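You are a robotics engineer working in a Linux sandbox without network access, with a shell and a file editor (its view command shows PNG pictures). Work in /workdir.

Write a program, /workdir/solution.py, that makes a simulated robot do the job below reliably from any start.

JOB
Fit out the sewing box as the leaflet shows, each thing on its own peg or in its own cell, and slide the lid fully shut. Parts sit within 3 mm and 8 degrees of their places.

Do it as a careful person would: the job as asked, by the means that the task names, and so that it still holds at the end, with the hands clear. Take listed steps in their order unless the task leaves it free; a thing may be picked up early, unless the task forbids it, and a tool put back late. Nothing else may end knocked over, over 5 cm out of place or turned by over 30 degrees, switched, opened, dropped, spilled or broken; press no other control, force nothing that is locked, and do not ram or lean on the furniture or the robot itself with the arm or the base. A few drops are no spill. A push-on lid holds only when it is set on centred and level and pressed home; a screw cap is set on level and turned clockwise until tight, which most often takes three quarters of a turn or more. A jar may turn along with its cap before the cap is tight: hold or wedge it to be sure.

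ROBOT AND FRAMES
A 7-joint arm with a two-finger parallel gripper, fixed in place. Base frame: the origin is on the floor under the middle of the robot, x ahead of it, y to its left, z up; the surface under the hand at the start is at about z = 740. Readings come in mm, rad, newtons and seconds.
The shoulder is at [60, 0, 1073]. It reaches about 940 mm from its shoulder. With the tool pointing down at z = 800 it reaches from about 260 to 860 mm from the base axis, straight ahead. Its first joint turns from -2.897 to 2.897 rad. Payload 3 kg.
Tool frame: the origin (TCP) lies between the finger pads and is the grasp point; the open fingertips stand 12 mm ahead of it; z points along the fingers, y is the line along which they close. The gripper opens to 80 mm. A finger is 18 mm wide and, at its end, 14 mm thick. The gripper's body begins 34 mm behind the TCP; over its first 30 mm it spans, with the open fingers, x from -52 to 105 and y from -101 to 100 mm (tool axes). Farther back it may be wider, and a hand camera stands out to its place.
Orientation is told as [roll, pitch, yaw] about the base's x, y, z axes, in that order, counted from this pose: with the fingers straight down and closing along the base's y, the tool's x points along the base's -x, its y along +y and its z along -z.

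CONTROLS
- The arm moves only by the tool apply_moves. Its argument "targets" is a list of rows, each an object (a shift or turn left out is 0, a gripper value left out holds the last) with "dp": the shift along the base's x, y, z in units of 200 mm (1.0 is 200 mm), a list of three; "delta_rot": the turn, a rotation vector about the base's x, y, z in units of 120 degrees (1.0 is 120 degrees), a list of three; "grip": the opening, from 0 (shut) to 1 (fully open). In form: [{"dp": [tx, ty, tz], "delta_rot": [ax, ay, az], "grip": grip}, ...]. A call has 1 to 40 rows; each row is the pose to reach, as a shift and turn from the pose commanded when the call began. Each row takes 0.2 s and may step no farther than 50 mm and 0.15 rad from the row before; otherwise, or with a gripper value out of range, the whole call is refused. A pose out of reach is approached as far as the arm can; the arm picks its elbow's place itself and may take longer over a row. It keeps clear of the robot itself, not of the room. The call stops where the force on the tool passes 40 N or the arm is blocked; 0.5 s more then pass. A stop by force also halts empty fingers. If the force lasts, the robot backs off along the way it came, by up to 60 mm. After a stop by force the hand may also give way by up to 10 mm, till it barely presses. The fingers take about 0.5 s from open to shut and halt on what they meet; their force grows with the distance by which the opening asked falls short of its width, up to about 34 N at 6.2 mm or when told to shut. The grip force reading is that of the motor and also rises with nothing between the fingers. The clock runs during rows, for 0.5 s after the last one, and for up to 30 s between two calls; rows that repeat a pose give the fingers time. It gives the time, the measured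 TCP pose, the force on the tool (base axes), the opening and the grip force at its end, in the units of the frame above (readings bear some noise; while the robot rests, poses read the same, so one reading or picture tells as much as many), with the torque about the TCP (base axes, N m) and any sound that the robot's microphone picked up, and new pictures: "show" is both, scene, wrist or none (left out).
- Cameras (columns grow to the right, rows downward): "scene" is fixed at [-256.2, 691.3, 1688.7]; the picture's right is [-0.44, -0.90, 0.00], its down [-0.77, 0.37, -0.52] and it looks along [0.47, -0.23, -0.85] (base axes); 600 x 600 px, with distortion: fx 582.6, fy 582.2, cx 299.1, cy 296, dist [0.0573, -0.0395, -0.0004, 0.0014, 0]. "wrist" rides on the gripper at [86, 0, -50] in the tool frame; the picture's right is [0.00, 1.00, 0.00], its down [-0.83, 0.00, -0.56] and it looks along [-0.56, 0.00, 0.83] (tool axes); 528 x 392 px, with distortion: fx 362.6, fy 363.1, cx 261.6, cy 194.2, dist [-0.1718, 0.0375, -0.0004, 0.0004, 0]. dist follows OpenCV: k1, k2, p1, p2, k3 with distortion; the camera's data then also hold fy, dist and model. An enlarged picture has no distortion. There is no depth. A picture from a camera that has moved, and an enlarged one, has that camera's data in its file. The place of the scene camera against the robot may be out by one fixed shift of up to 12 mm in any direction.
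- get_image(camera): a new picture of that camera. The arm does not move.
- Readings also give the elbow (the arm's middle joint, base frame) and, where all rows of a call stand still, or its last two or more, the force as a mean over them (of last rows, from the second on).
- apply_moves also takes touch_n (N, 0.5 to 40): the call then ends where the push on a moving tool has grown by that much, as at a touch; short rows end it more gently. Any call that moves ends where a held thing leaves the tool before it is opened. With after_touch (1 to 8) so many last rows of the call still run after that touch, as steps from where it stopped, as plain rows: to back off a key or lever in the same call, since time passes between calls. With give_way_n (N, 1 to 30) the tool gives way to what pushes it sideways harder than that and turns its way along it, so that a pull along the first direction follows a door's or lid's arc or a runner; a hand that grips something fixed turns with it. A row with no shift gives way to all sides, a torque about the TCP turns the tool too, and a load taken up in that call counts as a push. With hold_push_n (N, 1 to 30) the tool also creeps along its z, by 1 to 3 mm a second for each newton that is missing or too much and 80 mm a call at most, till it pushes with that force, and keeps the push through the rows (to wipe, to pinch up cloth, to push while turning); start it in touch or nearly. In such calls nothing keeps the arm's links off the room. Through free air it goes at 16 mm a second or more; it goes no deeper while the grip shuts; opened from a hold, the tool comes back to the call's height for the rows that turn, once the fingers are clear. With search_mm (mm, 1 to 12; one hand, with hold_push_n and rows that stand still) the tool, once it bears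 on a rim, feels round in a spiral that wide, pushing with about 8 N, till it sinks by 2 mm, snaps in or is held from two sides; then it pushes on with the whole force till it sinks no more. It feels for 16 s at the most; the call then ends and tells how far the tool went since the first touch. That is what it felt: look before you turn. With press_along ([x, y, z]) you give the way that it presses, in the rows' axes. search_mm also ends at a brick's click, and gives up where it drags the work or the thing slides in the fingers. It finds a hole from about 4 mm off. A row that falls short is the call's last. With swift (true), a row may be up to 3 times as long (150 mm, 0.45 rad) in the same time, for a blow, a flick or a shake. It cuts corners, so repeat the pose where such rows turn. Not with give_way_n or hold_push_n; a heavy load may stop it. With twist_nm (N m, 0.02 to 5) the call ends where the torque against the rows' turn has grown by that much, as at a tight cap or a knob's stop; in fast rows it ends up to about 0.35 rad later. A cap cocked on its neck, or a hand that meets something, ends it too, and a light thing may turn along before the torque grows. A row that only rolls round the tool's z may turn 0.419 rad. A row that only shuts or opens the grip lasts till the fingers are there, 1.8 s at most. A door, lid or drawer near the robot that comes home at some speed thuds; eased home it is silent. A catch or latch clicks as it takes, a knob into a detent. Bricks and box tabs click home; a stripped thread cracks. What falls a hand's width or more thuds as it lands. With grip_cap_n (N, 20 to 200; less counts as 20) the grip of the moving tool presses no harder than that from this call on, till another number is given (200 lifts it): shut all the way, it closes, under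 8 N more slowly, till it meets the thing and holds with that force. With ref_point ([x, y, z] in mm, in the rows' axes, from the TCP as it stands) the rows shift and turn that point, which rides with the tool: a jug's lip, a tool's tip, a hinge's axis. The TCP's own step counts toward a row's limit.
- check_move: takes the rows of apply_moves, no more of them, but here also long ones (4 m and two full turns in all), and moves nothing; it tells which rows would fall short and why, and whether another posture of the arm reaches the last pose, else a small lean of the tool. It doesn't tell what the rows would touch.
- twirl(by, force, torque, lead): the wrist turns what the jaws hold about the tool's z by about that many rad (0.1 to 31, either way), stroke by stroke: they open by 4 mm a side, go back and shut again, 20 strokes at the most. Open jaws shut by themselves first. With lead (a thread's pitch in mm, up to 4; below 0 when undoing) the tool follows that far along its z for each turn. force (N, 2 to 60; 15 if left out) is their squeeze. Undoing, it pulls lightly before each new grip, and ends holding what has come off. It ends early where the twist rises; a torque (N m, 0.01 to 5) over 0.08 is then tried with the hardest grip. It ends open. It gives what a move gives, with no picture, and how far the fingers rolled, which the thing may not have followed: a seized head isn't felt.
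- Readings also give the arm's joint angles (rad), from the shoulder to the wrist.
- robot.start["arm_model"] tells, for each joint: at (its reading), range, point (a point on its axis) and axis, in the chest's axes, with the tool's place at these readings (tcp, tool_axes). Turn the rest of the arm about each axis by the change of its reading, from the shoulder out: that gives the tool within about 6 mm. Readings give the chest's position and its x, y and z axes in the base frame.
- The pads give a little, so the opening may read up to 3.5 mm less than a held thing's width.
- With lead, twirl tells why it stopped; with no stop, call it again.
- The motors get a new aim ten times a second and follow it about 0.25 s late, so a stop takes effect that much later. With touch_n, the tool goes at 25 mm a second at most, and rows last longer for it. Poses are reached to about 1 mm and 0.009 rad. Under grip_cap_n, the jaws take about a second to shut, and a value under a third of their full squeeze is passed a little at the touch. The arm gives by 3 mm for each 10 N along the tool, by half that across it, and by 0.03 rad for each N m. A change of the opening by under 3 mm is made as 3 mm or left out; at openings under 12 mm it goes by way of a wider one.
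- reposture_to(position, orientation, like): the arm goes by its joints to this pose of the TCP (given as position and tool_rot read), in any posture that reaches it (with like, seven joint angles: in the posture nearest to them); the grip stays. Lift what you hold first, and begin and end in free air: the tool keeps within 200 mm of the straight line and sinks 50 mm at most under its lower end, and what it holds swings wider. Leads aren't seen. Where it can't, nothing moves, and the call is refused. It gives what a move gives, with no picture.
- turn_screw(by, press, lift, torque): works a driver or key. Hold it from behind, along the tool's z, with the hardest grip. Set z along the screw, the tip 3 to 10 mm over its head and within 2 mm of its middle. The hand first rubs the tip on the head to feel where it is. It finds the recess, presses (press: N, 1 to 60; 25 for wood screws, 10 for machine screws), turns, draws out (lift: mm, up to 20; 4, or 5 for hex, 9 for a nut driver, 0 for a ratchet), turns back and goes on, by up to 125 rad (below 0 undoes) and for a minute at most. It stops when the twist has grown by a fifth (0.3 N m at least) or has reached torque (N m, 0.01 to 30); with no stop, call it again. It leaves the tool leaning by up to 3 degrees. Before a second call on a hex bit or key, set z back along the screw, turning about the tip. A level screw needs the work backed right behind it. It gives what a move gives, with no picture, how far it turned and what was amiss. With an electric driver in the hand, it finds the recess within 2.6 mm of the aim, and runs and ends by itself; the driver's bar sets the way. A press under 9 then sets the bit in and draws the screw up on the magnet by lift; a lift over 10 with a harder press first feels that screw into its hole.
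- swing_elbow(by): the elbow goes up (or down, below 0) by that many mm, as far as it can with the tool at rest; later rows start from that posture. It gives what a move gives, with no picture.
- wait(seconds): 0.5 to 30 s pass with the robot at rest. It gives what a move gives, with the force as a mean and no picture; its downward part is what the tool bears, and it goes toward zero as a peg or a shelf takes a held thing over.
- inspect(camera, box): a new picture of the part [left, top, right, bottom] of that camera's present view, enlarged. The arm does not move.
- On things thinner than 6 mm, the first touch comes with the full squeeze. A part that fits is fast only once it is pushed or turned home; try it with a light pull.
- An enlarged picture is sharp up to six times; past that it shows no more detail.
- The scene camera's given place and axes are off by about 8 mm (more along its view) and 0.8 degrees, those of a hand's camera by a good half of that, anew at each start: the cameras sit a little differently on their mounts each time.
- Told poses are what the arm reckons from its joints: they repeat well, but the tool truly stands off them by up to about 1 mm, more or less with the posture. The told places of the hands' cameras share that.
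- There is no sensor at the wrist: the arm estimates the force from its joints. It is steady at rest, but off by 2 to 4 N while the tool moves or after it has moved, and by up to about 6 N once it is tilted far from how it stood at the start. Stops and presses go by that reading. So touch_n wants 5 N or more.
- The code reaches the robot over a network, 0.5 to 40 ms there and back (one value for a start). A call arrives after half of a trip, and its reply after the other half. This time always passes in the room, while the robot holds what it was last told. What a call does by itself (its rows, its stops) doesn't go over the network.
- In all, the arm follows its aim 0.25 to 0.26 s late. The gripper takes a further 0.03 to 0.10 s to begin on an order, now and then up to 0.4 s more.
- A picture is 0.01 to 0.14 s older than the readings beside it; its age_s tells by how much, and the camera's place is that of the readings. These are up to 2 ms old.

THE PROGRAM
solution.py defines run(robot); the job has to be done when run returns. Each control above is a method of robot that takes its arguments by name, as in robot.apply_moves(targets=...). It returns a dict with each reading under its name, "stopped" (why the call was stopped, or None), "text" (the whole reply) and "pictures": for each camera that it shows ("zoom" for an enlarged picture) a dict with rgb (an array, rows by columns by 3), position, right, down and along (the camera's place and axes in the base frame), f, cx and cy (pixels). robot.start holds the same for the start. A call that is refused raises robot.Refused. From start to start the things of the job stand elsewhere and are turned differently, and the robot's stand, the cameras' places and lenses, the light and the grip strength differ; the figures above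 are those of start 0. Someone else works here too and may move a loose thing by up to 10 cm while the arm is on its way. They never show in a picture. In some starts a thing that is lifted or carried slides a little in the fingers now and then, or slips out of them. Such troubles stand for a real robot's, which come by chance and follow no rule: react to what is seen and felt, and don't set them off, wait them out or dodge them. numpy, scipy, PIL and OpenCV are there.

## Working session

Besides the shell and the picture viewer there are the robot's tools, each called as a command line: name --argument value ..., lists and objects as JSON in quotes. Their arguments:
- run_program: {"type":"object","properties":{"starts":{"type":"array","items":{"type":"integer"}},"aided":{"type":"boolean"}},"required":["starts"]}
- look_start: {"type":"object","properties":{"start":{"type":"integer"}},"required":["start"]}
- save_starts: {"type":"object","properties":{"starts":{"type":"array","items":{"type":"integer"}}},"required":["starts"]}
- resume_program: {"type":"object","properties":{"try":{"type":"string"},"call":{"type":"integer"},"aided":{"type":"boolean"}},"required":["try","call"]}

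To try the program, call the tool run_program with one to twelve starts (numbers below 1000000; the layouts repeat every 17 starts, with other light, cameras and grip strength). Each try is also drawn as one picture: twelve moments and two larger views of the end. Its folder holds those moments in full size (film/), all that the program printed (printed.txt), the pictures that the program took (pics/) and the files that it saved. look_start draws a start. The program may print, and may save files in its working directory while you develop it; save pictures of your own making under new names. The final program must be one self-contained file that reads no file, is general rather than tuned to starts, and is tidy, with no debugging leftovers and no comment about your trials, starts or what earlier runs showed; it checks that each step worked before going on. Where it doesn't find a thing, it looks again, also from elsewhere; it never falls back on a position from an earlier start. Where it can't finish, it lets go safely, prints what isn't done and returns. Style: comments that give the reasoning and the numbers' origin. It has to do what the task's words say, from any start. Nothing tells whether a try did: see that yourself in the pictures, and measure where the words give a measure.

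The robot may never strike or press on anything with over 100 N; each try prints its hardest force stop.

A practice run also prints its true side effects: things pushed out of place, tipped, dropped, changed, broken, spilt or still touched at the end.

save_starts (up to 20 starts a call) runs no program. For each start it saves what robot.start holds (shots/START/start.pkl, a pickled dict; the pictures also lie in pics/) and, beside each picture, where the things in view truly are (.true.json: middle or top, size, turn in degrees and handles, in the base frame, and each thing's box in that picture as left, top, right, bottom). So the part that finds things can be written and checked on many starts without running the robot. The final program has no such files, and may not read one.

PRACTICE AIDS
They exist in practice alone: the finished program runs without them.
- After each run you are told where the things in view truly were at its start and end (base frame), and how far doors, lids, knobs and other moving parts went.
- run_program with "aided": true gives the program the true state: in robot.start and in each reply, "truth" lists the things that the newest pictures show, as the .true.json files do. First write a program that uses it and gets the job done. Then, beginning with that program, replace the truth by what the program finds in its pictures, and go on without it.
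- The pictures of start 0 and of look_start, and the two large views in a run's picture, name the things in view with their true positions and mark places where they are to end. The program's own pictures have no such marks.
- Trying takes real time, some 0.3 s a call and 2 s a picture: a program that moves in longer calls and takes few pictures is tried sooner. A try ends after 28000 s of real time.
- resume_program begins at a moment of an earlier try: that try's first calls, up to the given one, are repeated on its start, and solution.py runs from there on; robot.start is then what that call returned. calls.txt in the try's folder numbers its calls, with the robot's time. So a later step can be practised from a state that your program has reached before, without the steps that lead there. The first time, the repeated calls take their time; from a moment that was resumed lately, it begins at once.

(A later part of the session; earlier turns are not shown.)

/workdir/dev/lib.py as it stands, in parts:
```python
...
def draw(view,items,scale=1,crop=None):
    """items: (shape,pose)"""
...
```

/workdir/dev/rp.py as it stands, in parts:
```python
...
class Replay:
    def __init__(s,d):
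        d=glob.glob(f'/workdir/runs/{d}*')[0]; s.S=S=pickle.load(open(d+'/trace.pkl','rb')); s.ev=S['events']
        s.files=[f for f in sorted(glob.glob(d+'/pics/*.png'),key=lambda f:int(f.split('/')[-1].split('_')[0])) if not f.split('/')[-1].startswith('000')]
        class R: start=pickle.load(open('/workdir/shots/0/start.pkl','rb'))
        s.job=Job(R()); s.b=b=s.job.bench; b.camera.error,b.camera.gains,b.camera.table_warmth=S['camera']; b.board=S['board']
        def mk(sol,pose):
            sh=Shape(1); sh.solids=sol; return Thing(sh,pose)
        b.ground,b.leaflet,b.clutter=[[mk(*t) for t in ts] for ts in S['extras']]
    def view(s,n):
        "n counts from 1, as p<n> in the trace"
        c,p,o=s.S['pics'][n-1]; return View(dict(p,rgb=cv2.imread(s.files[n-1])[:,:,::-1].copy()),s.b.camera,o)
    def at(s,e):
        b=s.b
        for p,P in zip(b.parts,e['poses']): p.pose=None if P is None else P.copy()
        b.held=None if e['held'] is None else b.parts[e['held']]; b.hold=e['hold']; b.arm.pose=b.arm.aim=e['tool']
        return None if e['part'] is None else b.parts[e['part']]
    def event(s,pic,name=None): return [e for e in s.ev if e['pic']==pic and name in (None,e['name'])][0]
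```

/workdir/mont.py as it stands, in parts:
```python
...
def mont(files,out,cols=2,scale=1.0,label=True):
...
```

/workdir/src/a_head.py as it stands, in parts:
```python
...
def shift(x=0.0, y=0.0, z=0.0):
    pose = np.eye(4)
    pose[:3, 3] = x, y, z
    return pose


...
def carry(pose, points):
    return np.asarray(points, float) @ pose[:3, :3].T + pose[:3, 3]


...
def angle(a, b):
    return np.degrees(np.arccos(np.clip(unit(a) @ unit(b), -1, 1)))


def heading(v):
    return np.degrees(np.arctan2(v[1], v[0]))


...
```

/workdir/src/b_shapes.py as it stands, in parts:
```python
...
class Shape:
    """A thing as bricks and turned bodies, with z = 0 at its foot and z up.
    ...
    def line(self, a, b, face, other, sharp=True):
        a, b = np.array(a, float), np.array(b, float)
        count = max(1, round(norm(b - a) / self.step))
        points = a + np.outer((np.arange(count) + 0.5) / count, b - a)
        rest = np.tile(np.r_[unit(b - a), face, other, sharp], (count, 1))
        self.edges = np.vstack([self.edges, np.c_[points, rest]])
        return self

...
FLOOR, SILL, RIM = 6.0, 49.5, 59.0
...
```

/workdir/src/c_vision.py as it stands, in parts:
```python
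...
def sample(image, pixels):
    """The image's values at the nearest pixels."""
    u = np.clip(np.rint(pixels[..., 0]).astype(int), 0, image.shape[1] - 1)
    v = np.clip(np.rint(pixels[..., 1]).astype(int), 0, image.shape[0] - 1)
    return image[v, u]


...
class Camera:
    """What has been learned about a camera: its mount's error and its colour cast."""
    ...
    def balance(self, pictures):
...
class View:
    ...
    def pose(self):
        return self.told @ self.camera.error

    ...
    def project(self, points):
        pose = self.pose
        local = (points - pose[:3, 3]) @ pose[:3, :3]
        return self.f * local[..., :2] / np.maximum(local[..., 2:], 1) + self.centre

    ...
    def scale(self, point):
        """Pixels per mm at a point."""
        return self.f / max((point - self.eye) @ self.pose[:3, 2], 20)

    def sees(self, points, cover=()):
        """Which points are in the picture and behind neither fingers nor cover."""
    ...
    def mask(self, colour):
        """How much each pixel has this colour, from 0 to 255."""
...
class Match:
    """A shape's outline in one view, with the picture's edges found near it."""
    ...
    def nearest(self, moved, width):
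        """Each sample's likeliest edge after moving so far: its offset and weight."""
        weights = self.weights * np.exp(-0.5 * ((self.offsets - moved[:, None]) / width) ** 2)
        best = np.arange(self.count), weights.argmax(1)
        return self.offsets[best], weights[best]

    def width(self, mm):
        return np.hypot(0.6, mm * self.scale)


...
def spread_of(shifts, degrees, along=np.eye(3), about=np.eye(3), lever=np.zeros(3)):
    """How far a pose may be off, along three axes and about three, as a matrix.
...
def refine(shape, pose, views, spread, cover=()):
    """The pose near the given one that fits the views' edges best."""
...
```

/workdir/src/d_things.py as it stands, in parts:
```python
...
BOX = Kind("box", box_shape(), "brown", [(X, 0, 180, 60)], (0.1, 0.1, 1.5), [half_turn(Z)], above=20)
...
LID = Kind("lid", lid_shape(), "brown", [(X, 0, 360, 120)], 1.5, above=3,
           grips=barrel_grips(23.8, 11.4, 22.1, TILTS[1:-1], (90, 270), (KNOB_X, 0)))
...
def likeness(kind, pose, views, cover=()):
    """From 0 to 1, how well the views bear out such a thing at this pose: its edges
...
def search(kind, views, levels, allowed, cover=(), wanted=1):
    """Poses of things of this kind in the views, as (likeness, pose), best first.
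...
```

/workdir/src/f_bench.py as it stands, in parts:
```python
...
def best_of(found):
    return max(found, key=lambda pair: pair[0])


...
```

run_program --starts '[0,5,7]' --aided true

```text
start 0: the program ran to its end; ended at 183 s after 104 calls; force stops 1, the hardest at 45 N; side effects: none; picture: runs/013_start0/film.png
truly, at the start (base frame, mm): walnut sewing box middle [352.0, 571.0, 778.0], turned -45.0 degrees; long divider middle [45.0, 808.0, 757.0], turned -136.0 degrees; short divider middle [147.0, 719.0, 772.0], turned 45.0 degrees; short divider middle [183.0, 684.0, 772.0], turned 45.0 degrees; pink silk reel middle [584.0, 426.0, 766.0], turned -177.0 degrees; orange silk reel middle [483.0, 467.0, 766.0], turned 160.0 degrees; green silk reel middle [521.0, 532.0, 766.0], turned 132.0 degrees; purple silk reel middle [556.0, 488.0, 766.0], turned 133.0 degrees; brass thimble middle [694.0, 485.0, 750.0], turned -154.0 degrees; bobbin block middle [44.0, 526.0, 763.0], turned -111.0 degrees; cream bobbin middle [477.0, 342.0, 755.0], turned -30.0 degrees; cream bobbin middle [364.0, 229.0, 755.0], turned -158.0 degrees; cream bobbin middle [277.0, 282.0, 755.0], turned 14.0 degrees; cream bobbin middle [321.0, 257.0, 755.0], turned 167.0 degrees; red pincushion middle [-68.0, 618.0, 767.0], turned -21.0 degrees; round tape measure middle [465.0, 176.0, 758.0], turned 50.0 degrees
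truly, at the end (base frame, mm): walnut sewing box middle [342.0, 581.0, 778.0], turned -44.0 degrees; long divider middle [45.0, 808.0, 757.0], turned -136.0 degrees; short divider middle [147.0, 719.0, 772.0], turned 45.0 degrees; short divider middle [183.0, 684.0, 772.0], turned 45.0 degrees; orange silk reel middle [483.0, 467.0, 766.0], turned 160.0 degrees; green silk reel middle [521.0, 532.0, 766.0], turned 132.0 degrees; purple silk reel middle [556.0, 488.0, 766.0], turned 133.0 degrees; brass thimble middle [694.0, 485.0, 750.0], turned -154.0 degrees; bobbin block middle [44.0, 526.0, 763.0], turned -111.0 degrees; cream bobbin middle [477.0, 342.0, 755.0], turned -30.0 degrees; cream bobbin middle [364.0, 229.0, 755.0], turned -158.0 degrees; cream bobbin middle [277.0, 282.0, 755.0], turned 14.0 degrees; cream bobbin middle [321.0, 257.0, 755.0], turned 167.0 degrees; red pincushion middle [-68.0, 618.0, 767.0], turned -21.0 degrees; clear sliding lid middle [172.0, 535.0, 791.0], turned -68.0 degrees; blue project board middle [290.0, 508.0, 744.0], turned -45.0 degrees
Stopped: the box is no longer in sight
Not done: the lid is not shut

start 5: the program ran to its end; ended at 192 s after 114 calls; force stops 0; side effects: none; picture: runs/013_start5/film.png
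truly, at the start (base frame, mm): walnut sewing box middle [385.0, 606.0, 778.0], turned -53.0 degrees; long divider middle [117.0, 750.0, 772.0], turned 45.0 degrees; short divider middle [151.0, 716.0, 772.0], turned 45.0 degrees; short divider middle [186.0, 681.0, 772.0], turned 45.0 degrees; pink silk reel middle [633.0, 357.0, 766.0], turned 124.0 degrees; orange silk reel middle [599.0, 500.0, 752.0], turned 139.0 degrees; green silk reel middle [424.0, 426.0, 766.0], turned -123.0 degrees; purple silk reel middle [486.0, 407.0, 766.0], turned -97.0 degrees; brass thimble middle [688.0, 466.0, 750.0], turned 80.0 degrees; bobbin block middle [134.0, 579.0, 763.0], turned -126.0 degrees; cream bobbin middle [270.0, 272.0, 755.0], turned -120.0 degrees; cream bobbin middle [407.0, 376.0, 755.0], turned -18.0 degrees; cream bobbin middle [328.0, 226.0, 755.0], turned -127.0 degrees; cream bobbin middle [338.0, 337.0, 755.0], turned -65.0 degrees; red pincushion middle [10.0, 552.0, 767.0], turned -98.0 degrees; round tape measure middle [425.0, 250.0, 758.0], turned 148.0 degrees
truly, at the end (base frame, mm): walnut sewing box middle [379.0, 616.0, 778.0], turned -53.0 degrees; long divider middle [117.0, 750.0, 772.0], turned 45.0 degrees; short divider middle [151.0, 716.0, 772.0], turned 45.0 degrees; short divider middle [184.0, 681.0, 772.0], turned 45.0 degrees; pink silk reel middle [633.0, 357.0, 766.0], turned 124.0 degrees; orange silk reel middle [599.0, 500.0, 752.0], turned 139.0 degrees; green silk reel middle [424.0, 426.0, 766.0], turned -123.0 degrees; purple silk reel middle [486.0, 407.0, 766.0], turned -97.0 degrees; brass thimble middle [688.0, 466.0, 750.0], turned 80.0 degrees; bobbin block middle [134.0, 579.0, 763.0], turned -126.0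 degrees; cream bobbin middle [270.0, 272.0, 755.0], turned -120.0 degrees; cream bobbin middle [407.0, 376.0, 755.0], turned -18.0 degrees; cream bobbin middle [328.0, 226.0, 755.0], turned -127.0 degrees; cream bobbin middle [338.0, 337.0, 755.0], turned -65.0 degrees; red pincushion middle [10.0, 552.0, 767.0], turned -98.0 degrees; round tape measure middle [425.0, 250.0, 758.0], turned 148.0 degrees
Stopped: the box is no longer in sight
Not done: the lid is not shut

start 7: the program ran to its end; ended at 159 s after 84 calls; force stops 0; side effects: none; picture: runs/013_start7/film.png
truly, at the start (base frame, mm): walnut sewing box middle [814.0, 121.0, 778.0], turned -93.0 degrees; long divider middle [786.0, 401.0, 766.0], turned -89.0 degrees; short divider middle [713.0, 400.0, 772.0], turned 0.0 degrees; short divider middle [713.0, 350.0, 772.0], turned 0.0 degrees; pink silk reel middle [899.0, -99.0, 757.0], turned 61.0 degrees; orange silk reel middle [800.0, -195.0, 766.0], turned -55.0 degrees; green silk reel middle [816.0, -56.0, 766.0], turned -139.0 degrees; purple silk reel middle [755.0, -71.0, 766.0], turned 156.0 degrees; brass thimble middle [862.0, -38.0, 750.0], turned 130.0 degrees; bobbin block middle [505.0, 357.0, 763.0], turned -14.0 degrees; cream bobbin middle [550.0, -218.0, 750.0], turned -154.0 degrees; cream bobbin middle [509.0, -93.0, 755.0], turned -137.0 degrees; cream bobbin middle [570.0, -102.0, 755.0], turned -87.0 degrees; cream bobbin middle [470.0, -3.0, 751.0], turned 39.0 degrees; red pincushion middle [645.0, 493.0, 767.0], turned -176.0 degrees; round tape measure middle [474.0, -153.0, 757.0], turned 168.0 degrees
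truly, at the end (base frame, mm): walnut sewing box middle [814.0, 122.0, 778.0], turned -93.0 degrees; long divider middle [786.0, 401.0, 766.0], turned -89.0 degrees; short divider middle [713.0, 400.0, 772.0], turned 0.0 degrees; short divider middle [713.0, 350.0, 772.0], turned 0.0 degrees; pink silk reel middle [899.0, -99.0, 757.0], turned 61.0 degrees; orange silk reel middle [800.0, -195.0, 766.0], turned -55.0 degrees; green silk reel middle [816.0, -56.0, 766.0], turned -139.0 degrees; purple silk reel middle [755.0, -71.0, 766.0], turned 156.0 degrees; brass thimble middle [862.0, -38.0, 750.0], turned 130.0 degrees; bobbin block middle [505.0, 357.0, 763.0], turned -14.0 degrees; cream bobbin middle [497.0, -275.0, 746.0], turned -149.0 degrees; cream bobbin middle [509.0, -93.0, 755.0], turned -137.0 degrees; cream bobbin middle [570.0, -102.0, 755.0], turned -87.0 degrees; cream bobbin middle [470.0, -3.0, 751.0], turned 39.0 degrees; red pincushion middle [645.0, 493.0, 767.0], turned -176.0 degrees; round tape measure middle [474.0, -153.0, 757.0], turned 168.0 degrees
Done: all parts are in place and the lid is shut.
```

```bash
cd /workdir && for s in 0 5 7; do echo == $s; cut -c1-230 runs/013_start$s/trace.txt; done
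```

```text
== 0
[62s p16] locate long divider find0.68 find0.66 find0.73 find0.82,0.81,0.80 fit0.59 find0.59 [-384.7  -46.4    8.7] tilt 0 yaw -136 | est-true [ 0.6 -0.1 -0.6] tilt 0 yaw -136.0
[62s p16] stock box [352.4 571.3 748. ] offset [ 0.8  0.4 -0.5]  leaflet 1 missing []
[77s p19] recheck  []
[83s p21] locate lid fit0.76 [   2.6 -183.3   12.8] tilt 0 yaw -45 
[83s p21]   lid depth 0.0 [-230.9 -183.3  -48.9] [0. 0. 0.]
[94s p22]   pick True opening 23.0
[97s p23]   hold 0.36 moved [-0.  -0.   1.3] turned [0.7 0.1 0. ] 
[105s p25]   shoved 14 force [-0.7 -1.6 -2.5]
[169s p45] locate box fit0.02 find find find find find NONE 
[176s p46]   hold 0.34 moved [-1.3  0.1  2. ] turned [ -1.5 -18.2   0.1] 
[178s p46]    STOP stopped in row 2: the force on the tool passed its limit at 45 N (the readings are from after the stop); the c [199.0, 485.2, 798.3] [-2.6, -1.3, 5.3] 23.3 []
[178s p46]   let go off home  force [-2.6 -1.3  5.3]
[183s p46] end cpu 28s mem 263 MB
== 5
[60s p16] locate divider holder find0.55 find0.59 find0.62 find0.69,0.67,0.63 fit0.58 find0.57 [-228.4 -122.7    8.8] tilt 0 yaw 135 
[60s p16] stock box [385.6 605.2 748.4] offset [ 0.3 -1.3 -0.7]  leaflet 1 missing []
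[70s p19] recheck  []
[76s p21] locate lid fit0.63 [  42.7 -229.1   12.5] tilt 0 yaw -45 
[76s p21]   lid depth 0.0 [-190.8 -229.1  -49.2] [-0.1 -0.   8.4]
[86s p22]    STOP stopped in row 5: the held thing left the tool; the commanded pose is now the measured one [260.0, 401.4, 814.2] [1.6, -0.6, -1.0] 0.0 []
[86s p22]   pick False opening 0.0
[97s p26] locate lid fit0.02 find0.65 fit0.61 [  47.9 -229.1   12.3] tilt 0 yaw -45 
[97s p26]   lid depth 0.0 [-185.5 -229.1  -49.4] [-0.1 -0.   8. ]
[110s p27]   pick True opening 23.1
[114s p28]   hold 0.33 moved [0.1 0.1 1.5] turned [ 1.2  0.1 -0.1] 
[122s p30]   shoved 13 force [ 2.  -0.6  0.6]
[184s p50] locate box fit0.02 find find find find find NONE 
[191s p50]    STOP stopped in row 21: the held thing left the tool; the commanded pose is now the measured one [208.0, 489.6, 942.1] [1.9, 1.0, 2.0] 0.0 []
[192s p50] end cpu 24s mem 240 MB
== 7
[77s p20] locate bobbin fit0.02 find find0.20,0.20 find0.54 fit0.54 find0.54 [ 412.5 -295.2   -2.6] tilt 0 yaw -0 | est-true [-0.3  0.  -0.7] tilt 0 yaw -149.0
[84s p22] locate bobbin fit0.15 find0.46 [ 142.3 -336.5    1.5] tilt 36 yaw -90 | est-true [-0.1  0.  -1. ] tilt 36 yaw 39.0
[84s p22] stock box [813.5 121.2 748.6] offset [-0.5 -0.5 -0.5]  leaflet 1 missing []
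[95s p25] recheck  []
[101s p27] locate lid fit0.73 [ -13.6 -247.    11.4] tilt 0 yaw -90 
[101s p27]   lid depth 0.0 [-247.1 -247.   -50.3] [-0.2 -0.   3.1]
[111s p28]   pick True opening 23.1
[115s p29]   hold 0.25 moved [0.1 0.1 0.6] turned [ 0.5  0.2 -0. ] 
[123s p31]   shoved 1 force [ 0.5  0.6 -2.6]
[129s p31]   let go off home  force [-0.3  0.5 -1. ]
[137s p33]   track box False 0.17 [813.4 121.  748.4] -93.0
[137s p33] locate lid fit0.67 [103.8  -0.2  61.7] tilt 0 yaw -93 
[137s p33]   lid depth 129.7 [-129.7   -0.2    0. ] [-0.2 -0.  -0. ]
[158s p35]   track box False 0.17 [813.4 121.  748.4] -93.0
[158s p35] locate lid fit0.64 [ 0.2  0.6 61.1] tilt 0 yaw -93 
[158s p35]   lid depth 233.2 [-233.2    0.6   -0.6] [-0.2 -0.   0.3]
[159s p35] end cpu 28s mem 263 MB
```

View /workdir/runs/013_start0/film.png

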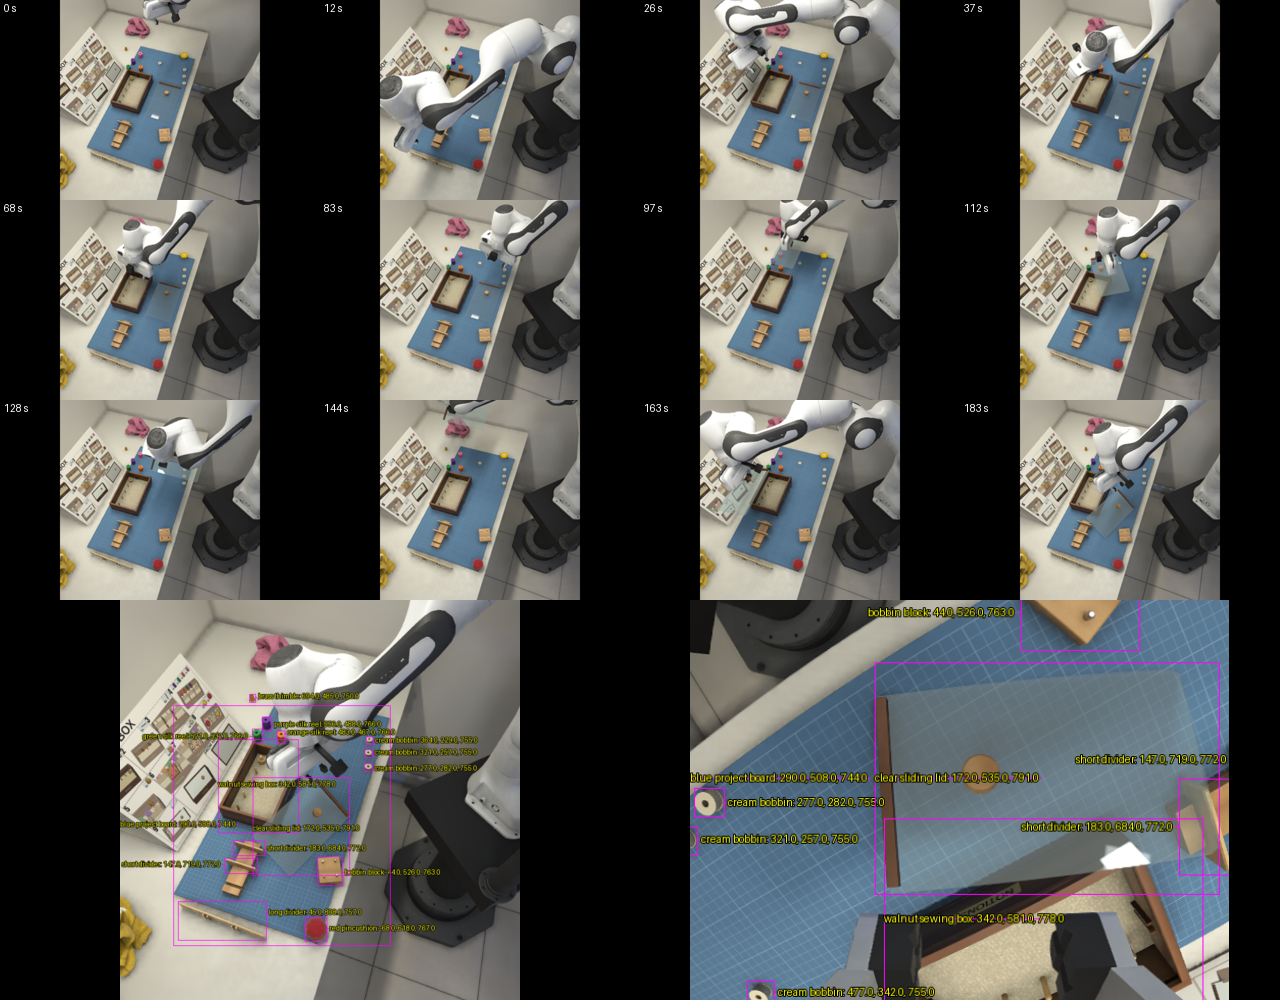

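```bash
cd /workdir/dev && cat > u5.py <<'E'
from rp import *
ims=[]
for d,n in (('013_start0',23),('013_start5',28),('013_start7',29)):
    r=Replay(d); b=r.b
    e=r.event(n,'hold'); part=r.at(e); v=r.view(n)
    ims.append(draw(v,[(part.shape,part.pose)],1.2)[40:-40,40:-40])
    axes=v.tool[:3,:3]; along=np.c_[np.cross(axes[:,1],Z),axes[:,1],Z]; lever=part.middle-carry(v.tool,(0,0,7))
    print(d,'likeness',likeness(LID,part.pose,[v]),'pitch',np.degrees(part.pose[2,0]),'roll',np.degrees(part.pose[2,1]),'tool tilt',angle(axes[:,2],-Z))
    for sp in ((1,1,0.5),(2,2,0.5),(4,4,1)):
        P=refine(part.shape,part.pose,[v],spread_of((0.3,0.3,1),sp,along,axes,lever))
        print('  ',sp,likeness(LID,P,[v]),'pitch',np.degrees(P[2,0]),'roll',np.degrees(P[2,1]),'nose dz',(carry(P,(-115,0,0))-carry(part.pose,(-115,0,0))))
    print([ (t['name'],t['centre'],t['tilt'],t['yaw']) for t in e['truth'] if 'lid' in t['name']], part.pose[:3,3])
r=Replay('013_start0')
for n in (24,25): ims.append(cv2.imread(r.files[n-1]))
ims.append(cv2.imread(r.files[25]))
mont(ims,'/workdir/v/a.png',3,0.85)
E
sed -i 's/Job(R()); s.b/Job(R()); s.b/' rp.py; OMP_NUM_THREADS=1 python3 u5.py; grep -n "" ../runs/013_start5/calls.txt | sed -n '44,56p' | cut -c1-260
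```

```text
013_start0 likeness 0.3619601430070167 pitch 0.4780030530499418 roll 0.2044736170135018 tool tilt 0.4369441335571199
   (1, 1, 0.5) 0.3624079937497126 pitch 0.6979708140920466 roll 0.14547442173070113 nose dz [ 0.23  0.25 -0.79]
   (2, 2, 0.5) 0.36285326537891005 pitch 0.7141775572029253 roll 0.13482029746672508 nose dz [ 0.26  0.28 -0.84]
   (4, 4, 1) 0.3616379521211123 pitch 0.7183275299710775 roll 0.2655008316028237 nose dz [ 0.13  0.14 -0.85]
[] [533.04 393.27 826.28]
013_start5 likeness 0.33323026153364915 pitch 0.8983314047832732 roll 0.12862341576494687 tool tilt 0.29870363735806943
   (1, 1, 0.5) 0.3491931540655098 pitch 1.2594056377768148 roll 0.11104087285506337 nose dz [ 0.3   0.29 -1.23]
   (2, 2, 0.5) 0.34833731240900523 pitch 1.264247933334965 roll 0.14855333520585798 nose dz [ 0.28  0.27 -1.24]
   (4, 4, 1) 0.34497090765048666 pitch 1.2432789817028866 roll 0.05503733785112359 nose dz [ 0.43  0.37 -1.17]
[] [536.33 401.58 826.74]
013_start7 likeness 0.25067306416474777 pitch -0.012166575367882664 roll -0.13570943409679612 tool tilt 0.3483222465943974
   (1, 1, 0.5) 0.2535470748208844 pitch 0.14926340413276587 roll -0.4072924985293445 nose dz [ 0.5   0.01 -0.6 ]
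   (2, 2, 0.5) 0.254924811254291 pitch 0.18400898403169838 roll -0.41068302111638394 nose dz [ 0.69 -0.01 -0.7 ]
   (4, 4, 1) 0.2525139273334373 pitch 0.2380931843740267 roll -0.9410797770100504 nose dz [ 2.08 -0.11 -0.88]
[] [ 800.21 -131.95  826.98]
44:44 79.4 s apply_moves
45:45 79.4 s get_image
46:46 80.3 s apply_moves
47:47 83.6 s apply_moves
48:48 84.5 s apply_moves
49:49 86.2 s apply_moves
50:50 88.3 s apply_moves
51:51 88.3 s get_image
52:52 91.9 s apply_moves
53:53 91.9 s get_image
54:54 93.8 s apply_moves
55:55 93.8 s get_image
56:56 97.3 s apply_moves
```

View /workdir/v/a.png

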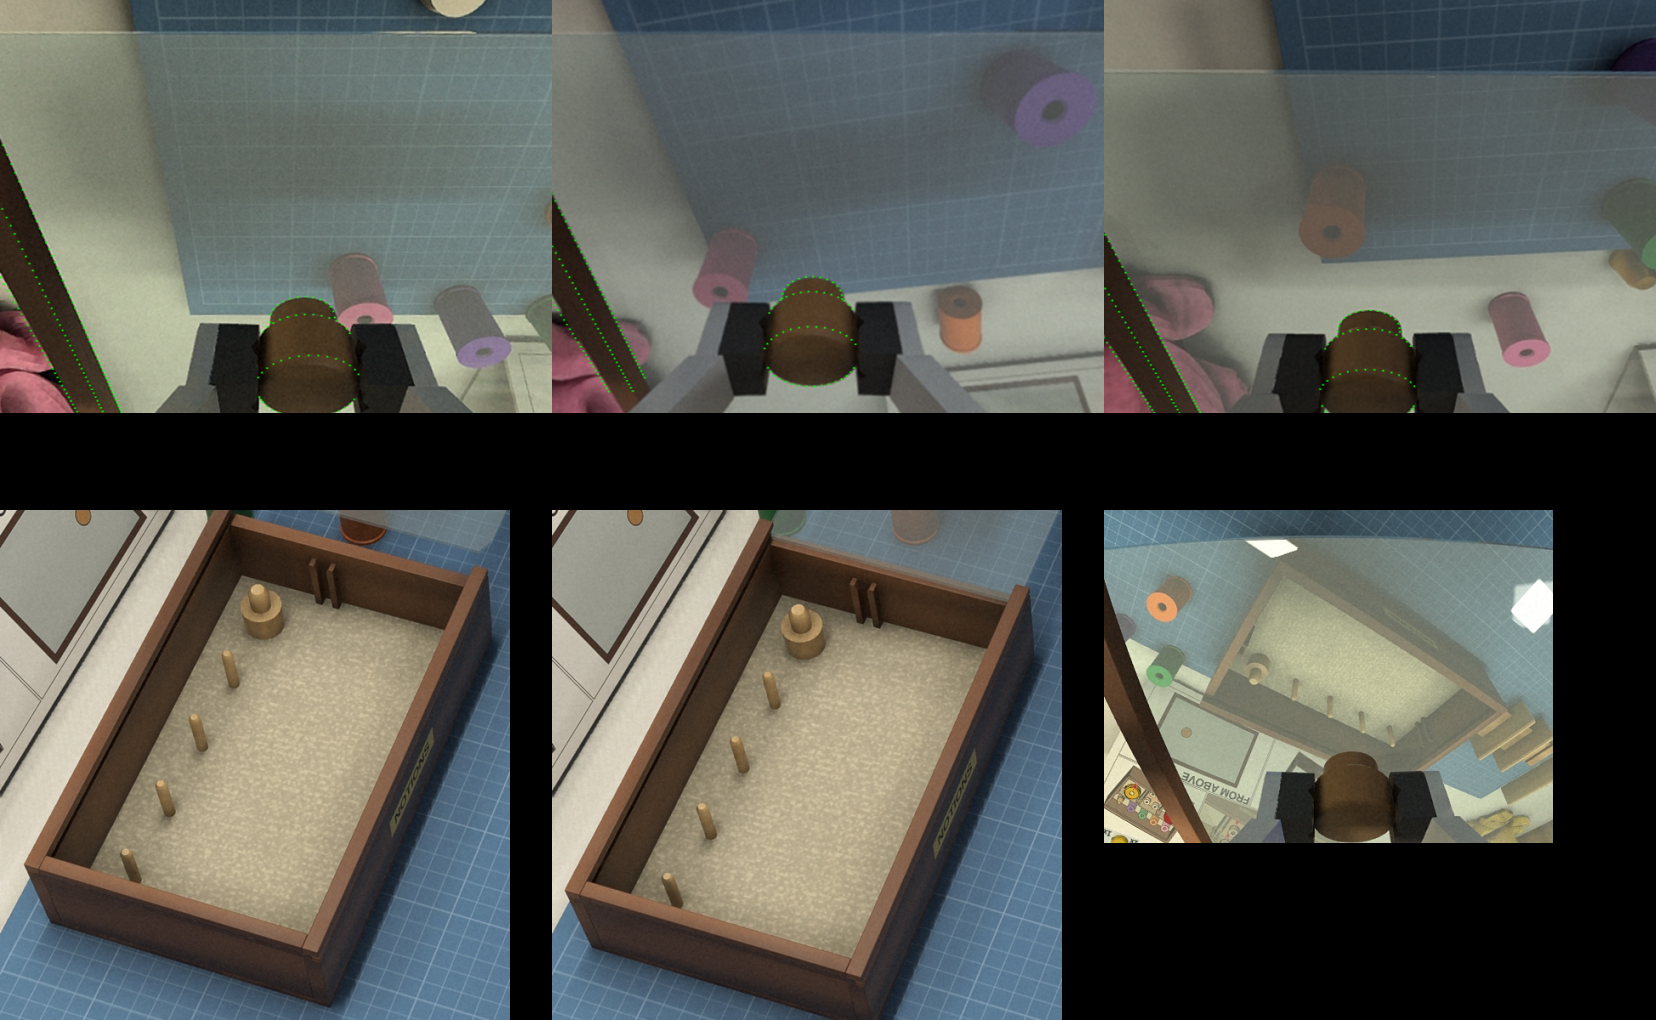

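```bash
cd /workdir/dev && cat > u6.py <<'E'
from rp import *
ims=[]
for d,n in (('013_start0',24),('013_start5',29),('013_start7',30)):
    r=Replay(d); b=r.b; r.at(r.event(n-1,'hold'))
    for k in (0,1):
        v=r.view(n+k); v.camera=Camera(); v.fingers=None
        g=max(((likeness(BOX,P,[v]),P) for P in [refine(BOX.shape,shift(dx,dy)@b.box.pose,[v],spread_of((6,6,6),(.3,.3,1))) for dx in(-14,0,14) for dy in (-14,0,14)]),key=lambda x:x[0])
        print(d,k,g[0],g[1][:3,3]-b.box.pose[:3,3], carry(inv(g[1]),v.eye))
        im=draw(v,[],crop=(carry(g[1],(122,0,50)),95,760)); im=np.clip((im/255.)**0.7*290,0,255).astype(np.uint8)
        ims.append(im[200:560])
mont(ims,'/workdir/v/a.png',2)
E
OMP_NUM_THREADS=1 python3 u6.py
```

```text
013_start0 0 0.7700446553051146 [  5.79 -12.65   6.38] [-516.61 -339.91  940.87]
013_start0 1 0.7680279247557169 [-4.17 -3.04  6.21] [-505.53 -335.54  940.87]
013_start5 0 0.8005640792195914 [2.86 6.23 3.73] [-670.82 -441.86  648.4 ]
013_start5 1 0.7908383444912227 [-3.88 16.46  3.65] [-661.54 -438.16  648.41]
013_start7 0 0.7404252547448081 [ 0.73 -5.2  -7.72] [-741.45 -674.14 1068.68]
013_start7 1 0.6797436339805124 [ 1.11 -4.08 -7.84] [-744.29 -669.79 1068.98]
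```

View /workdir/v/a.png

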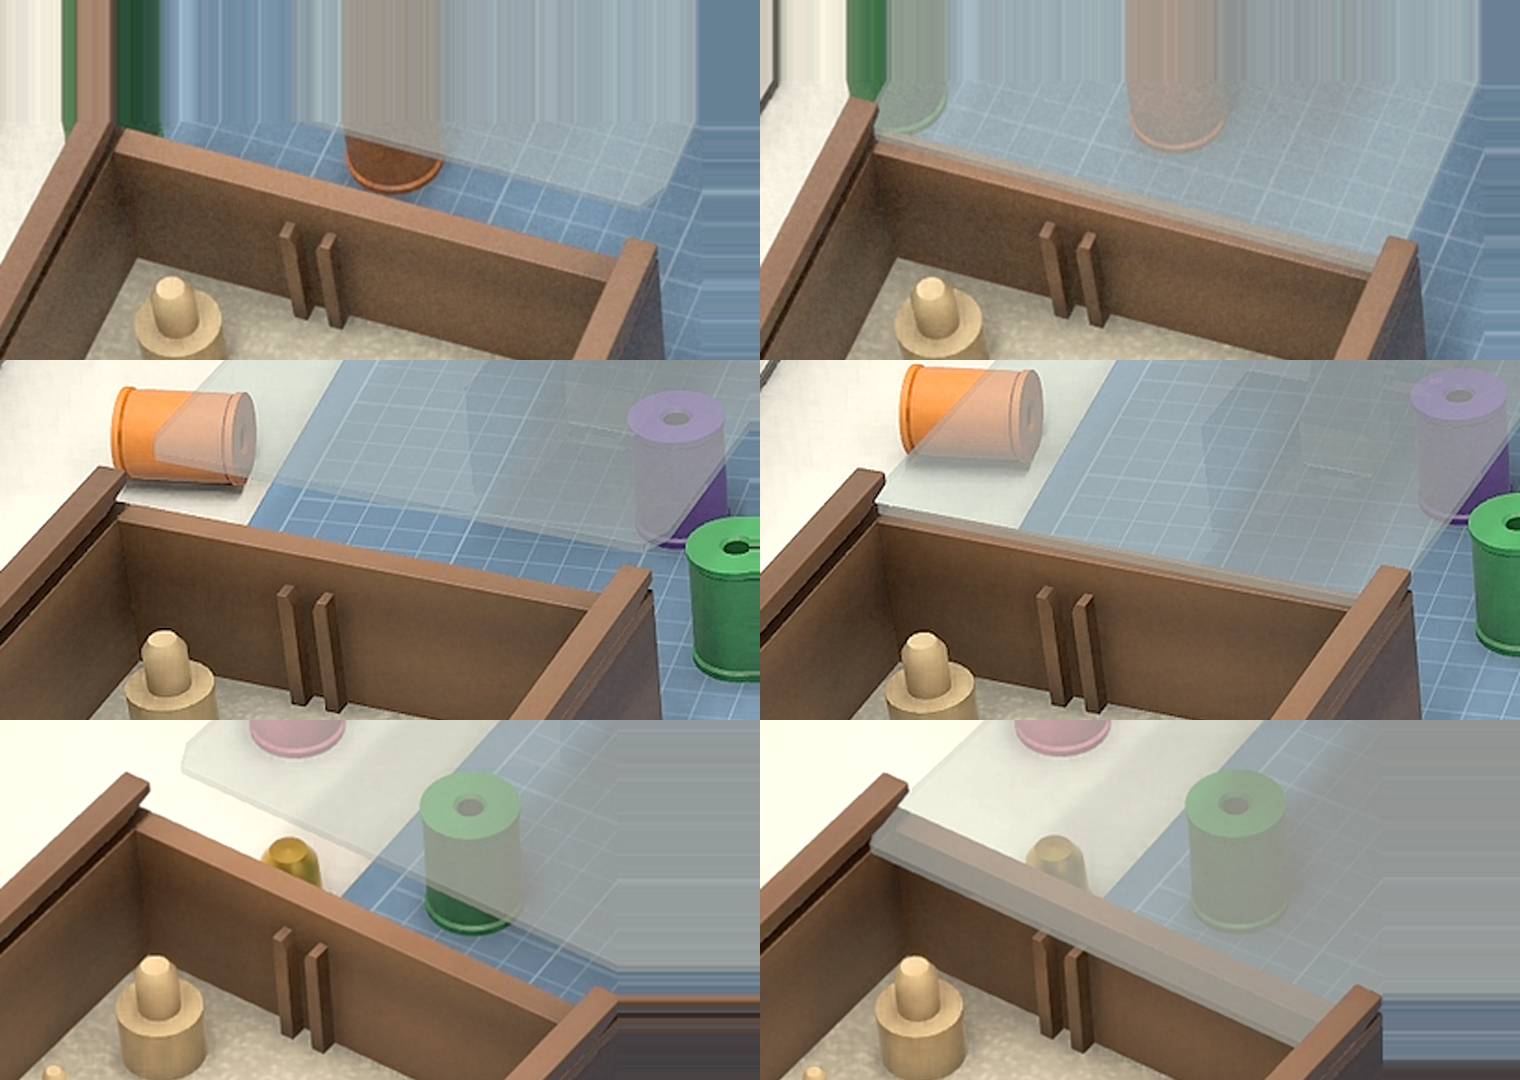

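```bash
cd /workdir/dev && cat > u7.py <<'E'
from rp import *
ims=[]
PL=Shape(0.6)
out=[(-107.5,-70.7),(-115.5,-66.7),(-115.5,66.7),(-107.5,70.7)]
pts=[(-60,-70.7)]+out+[(-60,70.7)]
for z in (0,3):
    for a,c in itertools.pairwise(pts): PL.line((*a,z),(*c,z),Z,Z)
def over(v,P,c):
    o=v.project(c); h=int(16*v.scale(c)); o=np.round(o-h); sc=380/(2*h+1)
    im=draw(v,[],crop=(c,16,380)); im=np.clip((im/255.)**0.7*290,0,255).astype(np.uint8)
    for u in v.project(carry(P,PL.edges[::2,:3]))-o: cv2.circle(im,tuple(np.round(((u+.5)*sc-.5)*16).astype(int)),10,(0,0,255),-1,cv2.LINE_AA,4)
    return im
for d,n,dep in (('013_start0',24,6),('013_start5',29,8),('013_start7',30,19)):
    r=Replay(d); b=r.b; r.at(r.event(n-1,'hold'))
    for k in (0,1):
        v=r.view(n+k); v.camera=Camera(); v.fingers=None
        g=max(((likeness(BOX,P,[v]),P) for P in [refine(BOX.shape,shift(dx,dy)@b.box.pose,[v],spread_of((6,6,6),(.5,.5,1))) for dx in(-14,0,14) for dy in (-14,0,14)]),key=lambda x:x[0])[1]
        P=g@shift(118+115.5-(dep if k else -12),0,SILL+(0.5 if k else 1.5))
        for s in (1,-1): ims.append(over(v,P,carry(P,(-112,s*66,1.5))))
mont(ims,'/workdir/v/a.png',4)
E
OMP_NUM_THREADS=1 python3 u7.py
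```

```text
(no output)
```

View /workdir/v/a.png

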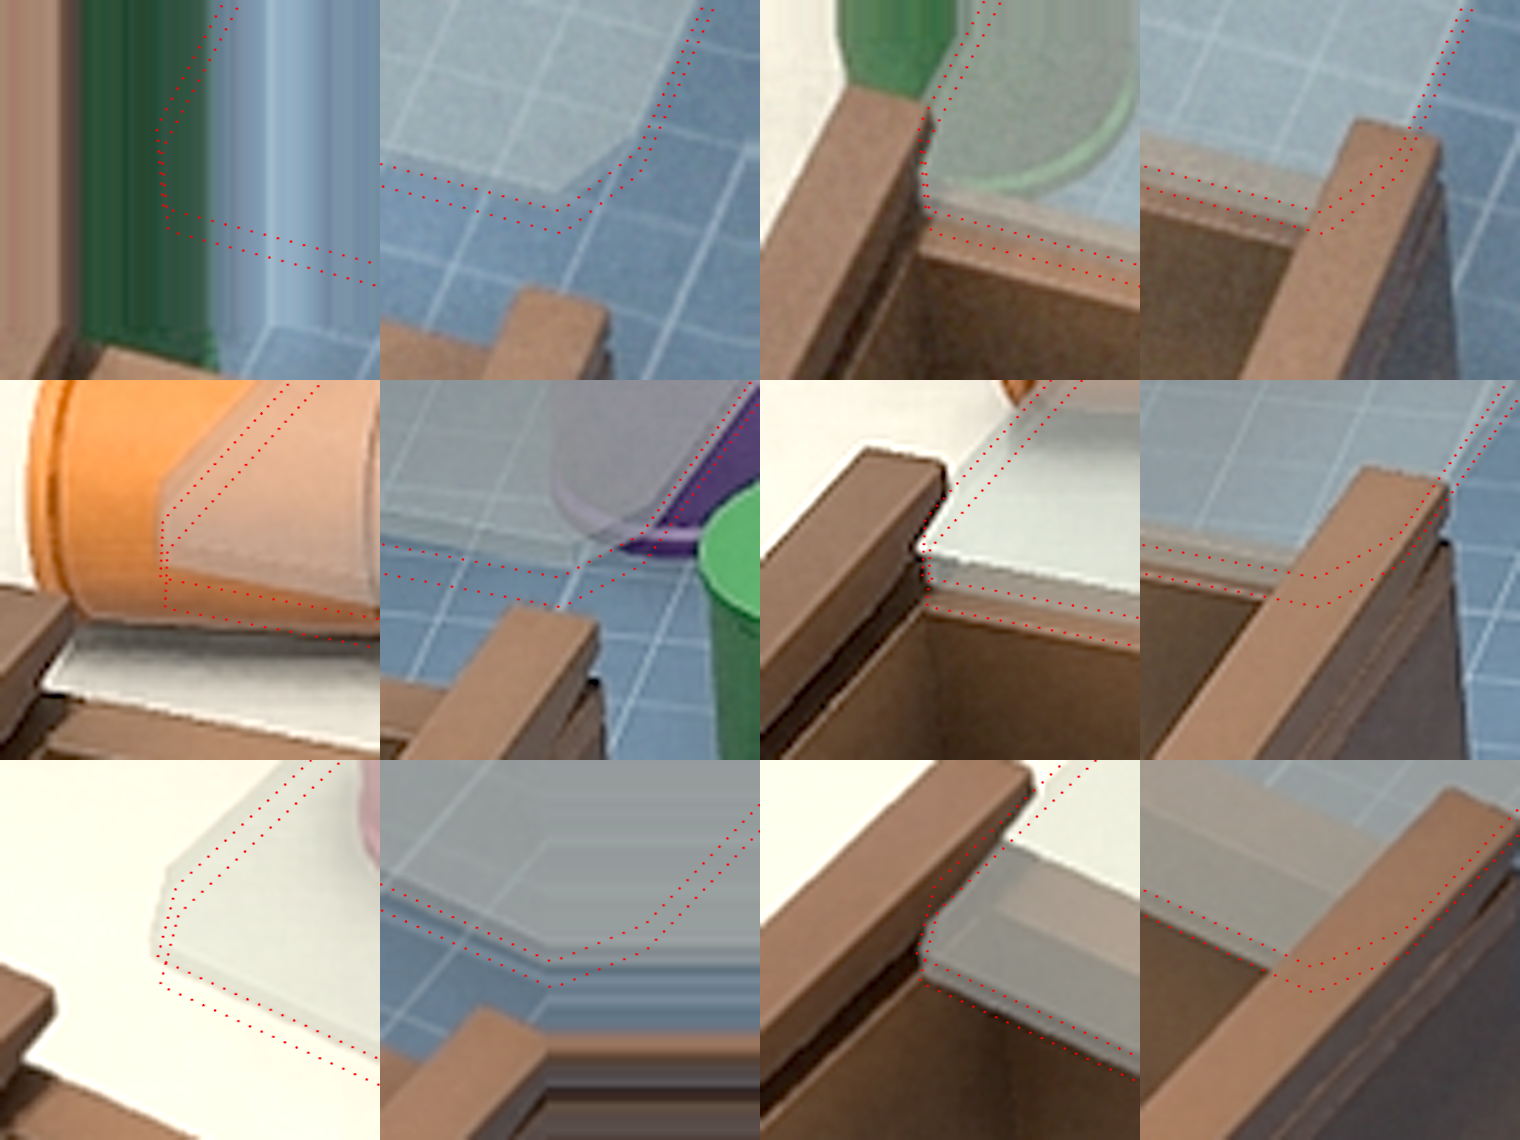

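```bash
cd /workdir/dev && cat > u8.py <<'E'
from rp import *
r=Replay('013_start7'); b=r.b; ims=[]
for n in (33,35):
    e=r.event(n,'locate'); r.at(e); V=[r.view(n-1),r.view(n)]
    for v in V:
        m=Match(v,BOX.shape,b.box.pose,[],1.0); w=m.nearest(np.zeros(m.count),m.width(0.3))[1]
        core=carry(b.box.pose,BOX.core); ins=sample(v.mask('brown'),v.project(core[v.sees(core)]))/255
        print(n,w.mean(),ins.mean(),likeness(BOX,b.box.pose,[v]))
        ims.append(draw(v,[(BOX.shape,b.box.pose),(LID.shape,b.lid.pose)],1.3)[40:-40,40:-40])
mont(ims,'/workdir/v/a.png',2)
E
OMP_NUM_THREADS=1 python3 u8.py
```

```text
33 0.43285408747796766 0.18907563025210083 0.08314688464267386
33 0.4226520347293413 0.5221568627450981 0.2212237044842787
35 0.3697367251039499 0.40696078431372545 0.14635582935256225
35 0.35922702665246914 0.48401960784313725 0.1826848524449987
```

View /workdir/v/a.png

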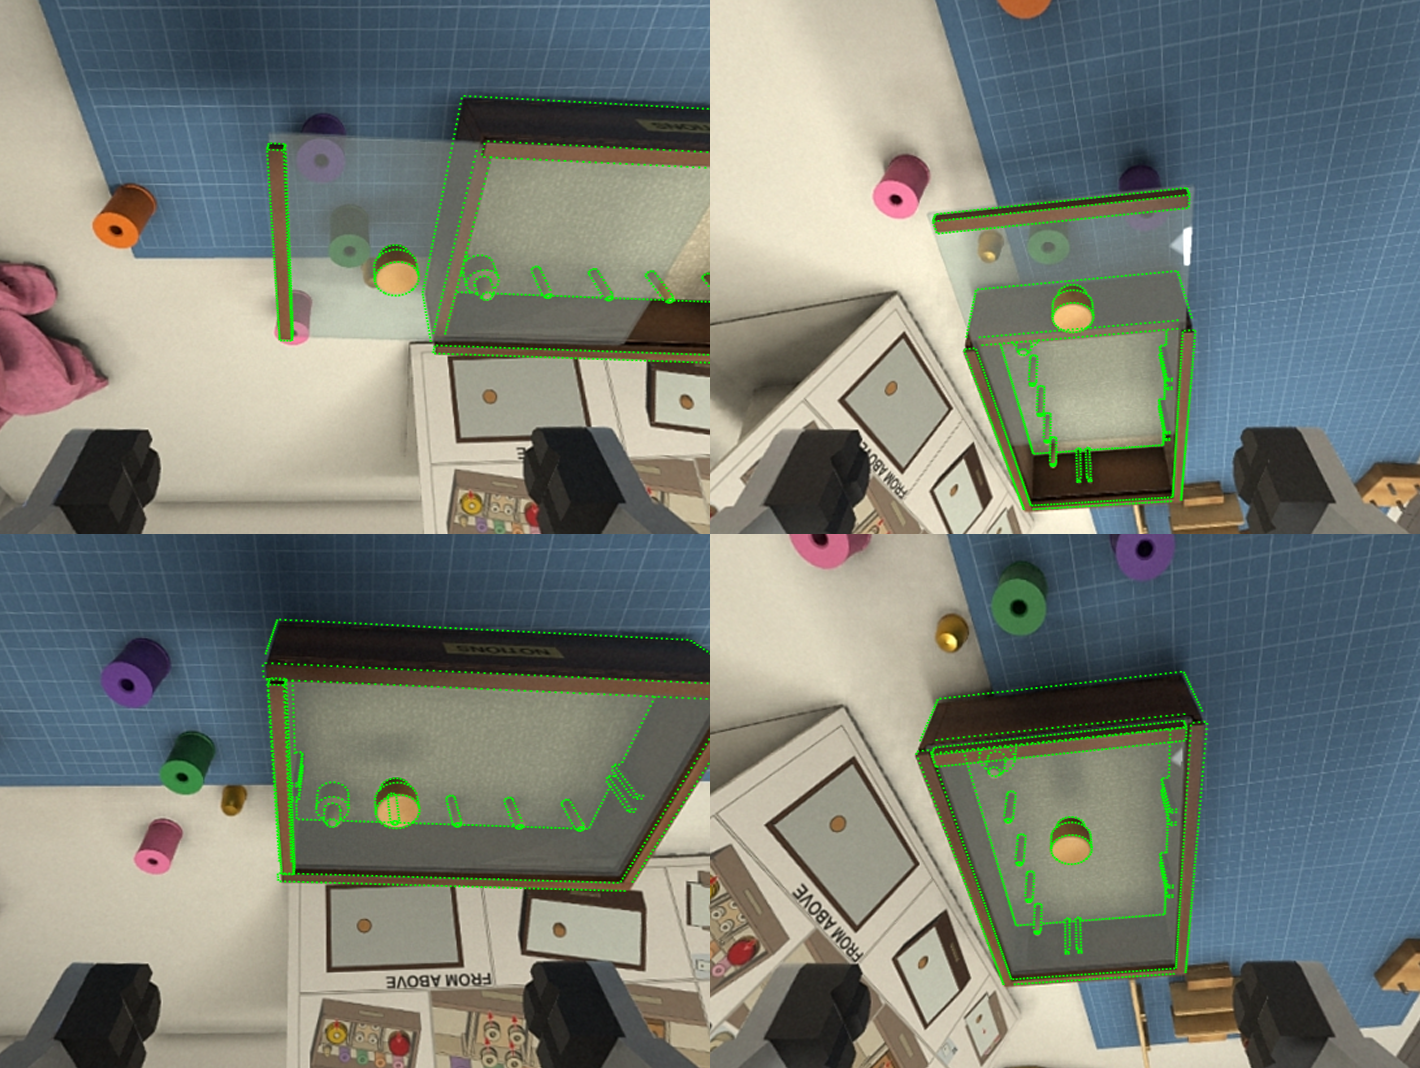

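```bash
cd /workdir/dev && cat > u9.py <<'E'
from rp import *
for d,n in (('013_start0',24),('013_start5',29),('013_start7',30)):
    r=Replay(d); b=r.b; r.at(r.event(n-1,'hold')); cam=Camera()
    vs=[r.view(n+k) for k in (0,1)]
    for v in vs: v.camera=cam; v.fingers=None
    t=time.time()
    cam.balance([{'rgb':vs[0].rgb}])
    f=search(BOX,vs[:1],[b.box.pose[2,3]],lambda p:np.ones(len(p),bool))
    print(d,[(round(s,2),P[:3,3]-b.box.pose[:3,3],round(heading(P[:3,0]),1)) for s,P in f],time.time()-t)
    P0=f[0][1]; t=time.time()
    for v in vs:
        s,P=best_of((likeness(BOX,P,[v]),P) for P in [refine(BOX.shape,P0@shift(-x),[v],spread_of((4,4,.05),(.02,.02,1))) for x in (0,10,20)])
        print('   ',round(s,2),(inv(P0)@P)[:3,3],heading((inv(P0)@P)[:3,0]),time.time()-t)
E
OMP_NUM_THREADS=1 python3 u9.py
```

```text
013_start0 [(np.float64(0.55), array([  6.97, -13.14,   5.49]), np.float64(-44.3))] 0.6669971942901611
    0.55 [-0. -0.  0.] -0.0015730113342348761 0.3053252696990967
    0.55 [-13.99  -0.13   0.  ] 0.4723698142403927 0.6296460628509521
013_start5 [(np.float64(0.8), array([2.98, 6.18, 3.64]), np.float64(-53.3))] 0.4255201816558838
    0.8 [ 0.03  0.02 -0.03] -0.005432834816962121 0.3001863956451416
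    0.77 [-12.28   0.67   0.01] 0.3763249738370488 0.6234545707702637
013_start7 [(np.float64(0.73), array([ 1.83, -6.52, -9.44]), np.float64(-93.4))] 0.2851676940917969
    0.73 [-0.05 -0.05  0.07] 0.0008645497188869321 0.3087284564971924
    0.63 [-1.29  0.17  0.06] 0.3518270467449453 0.6462619304656982
```

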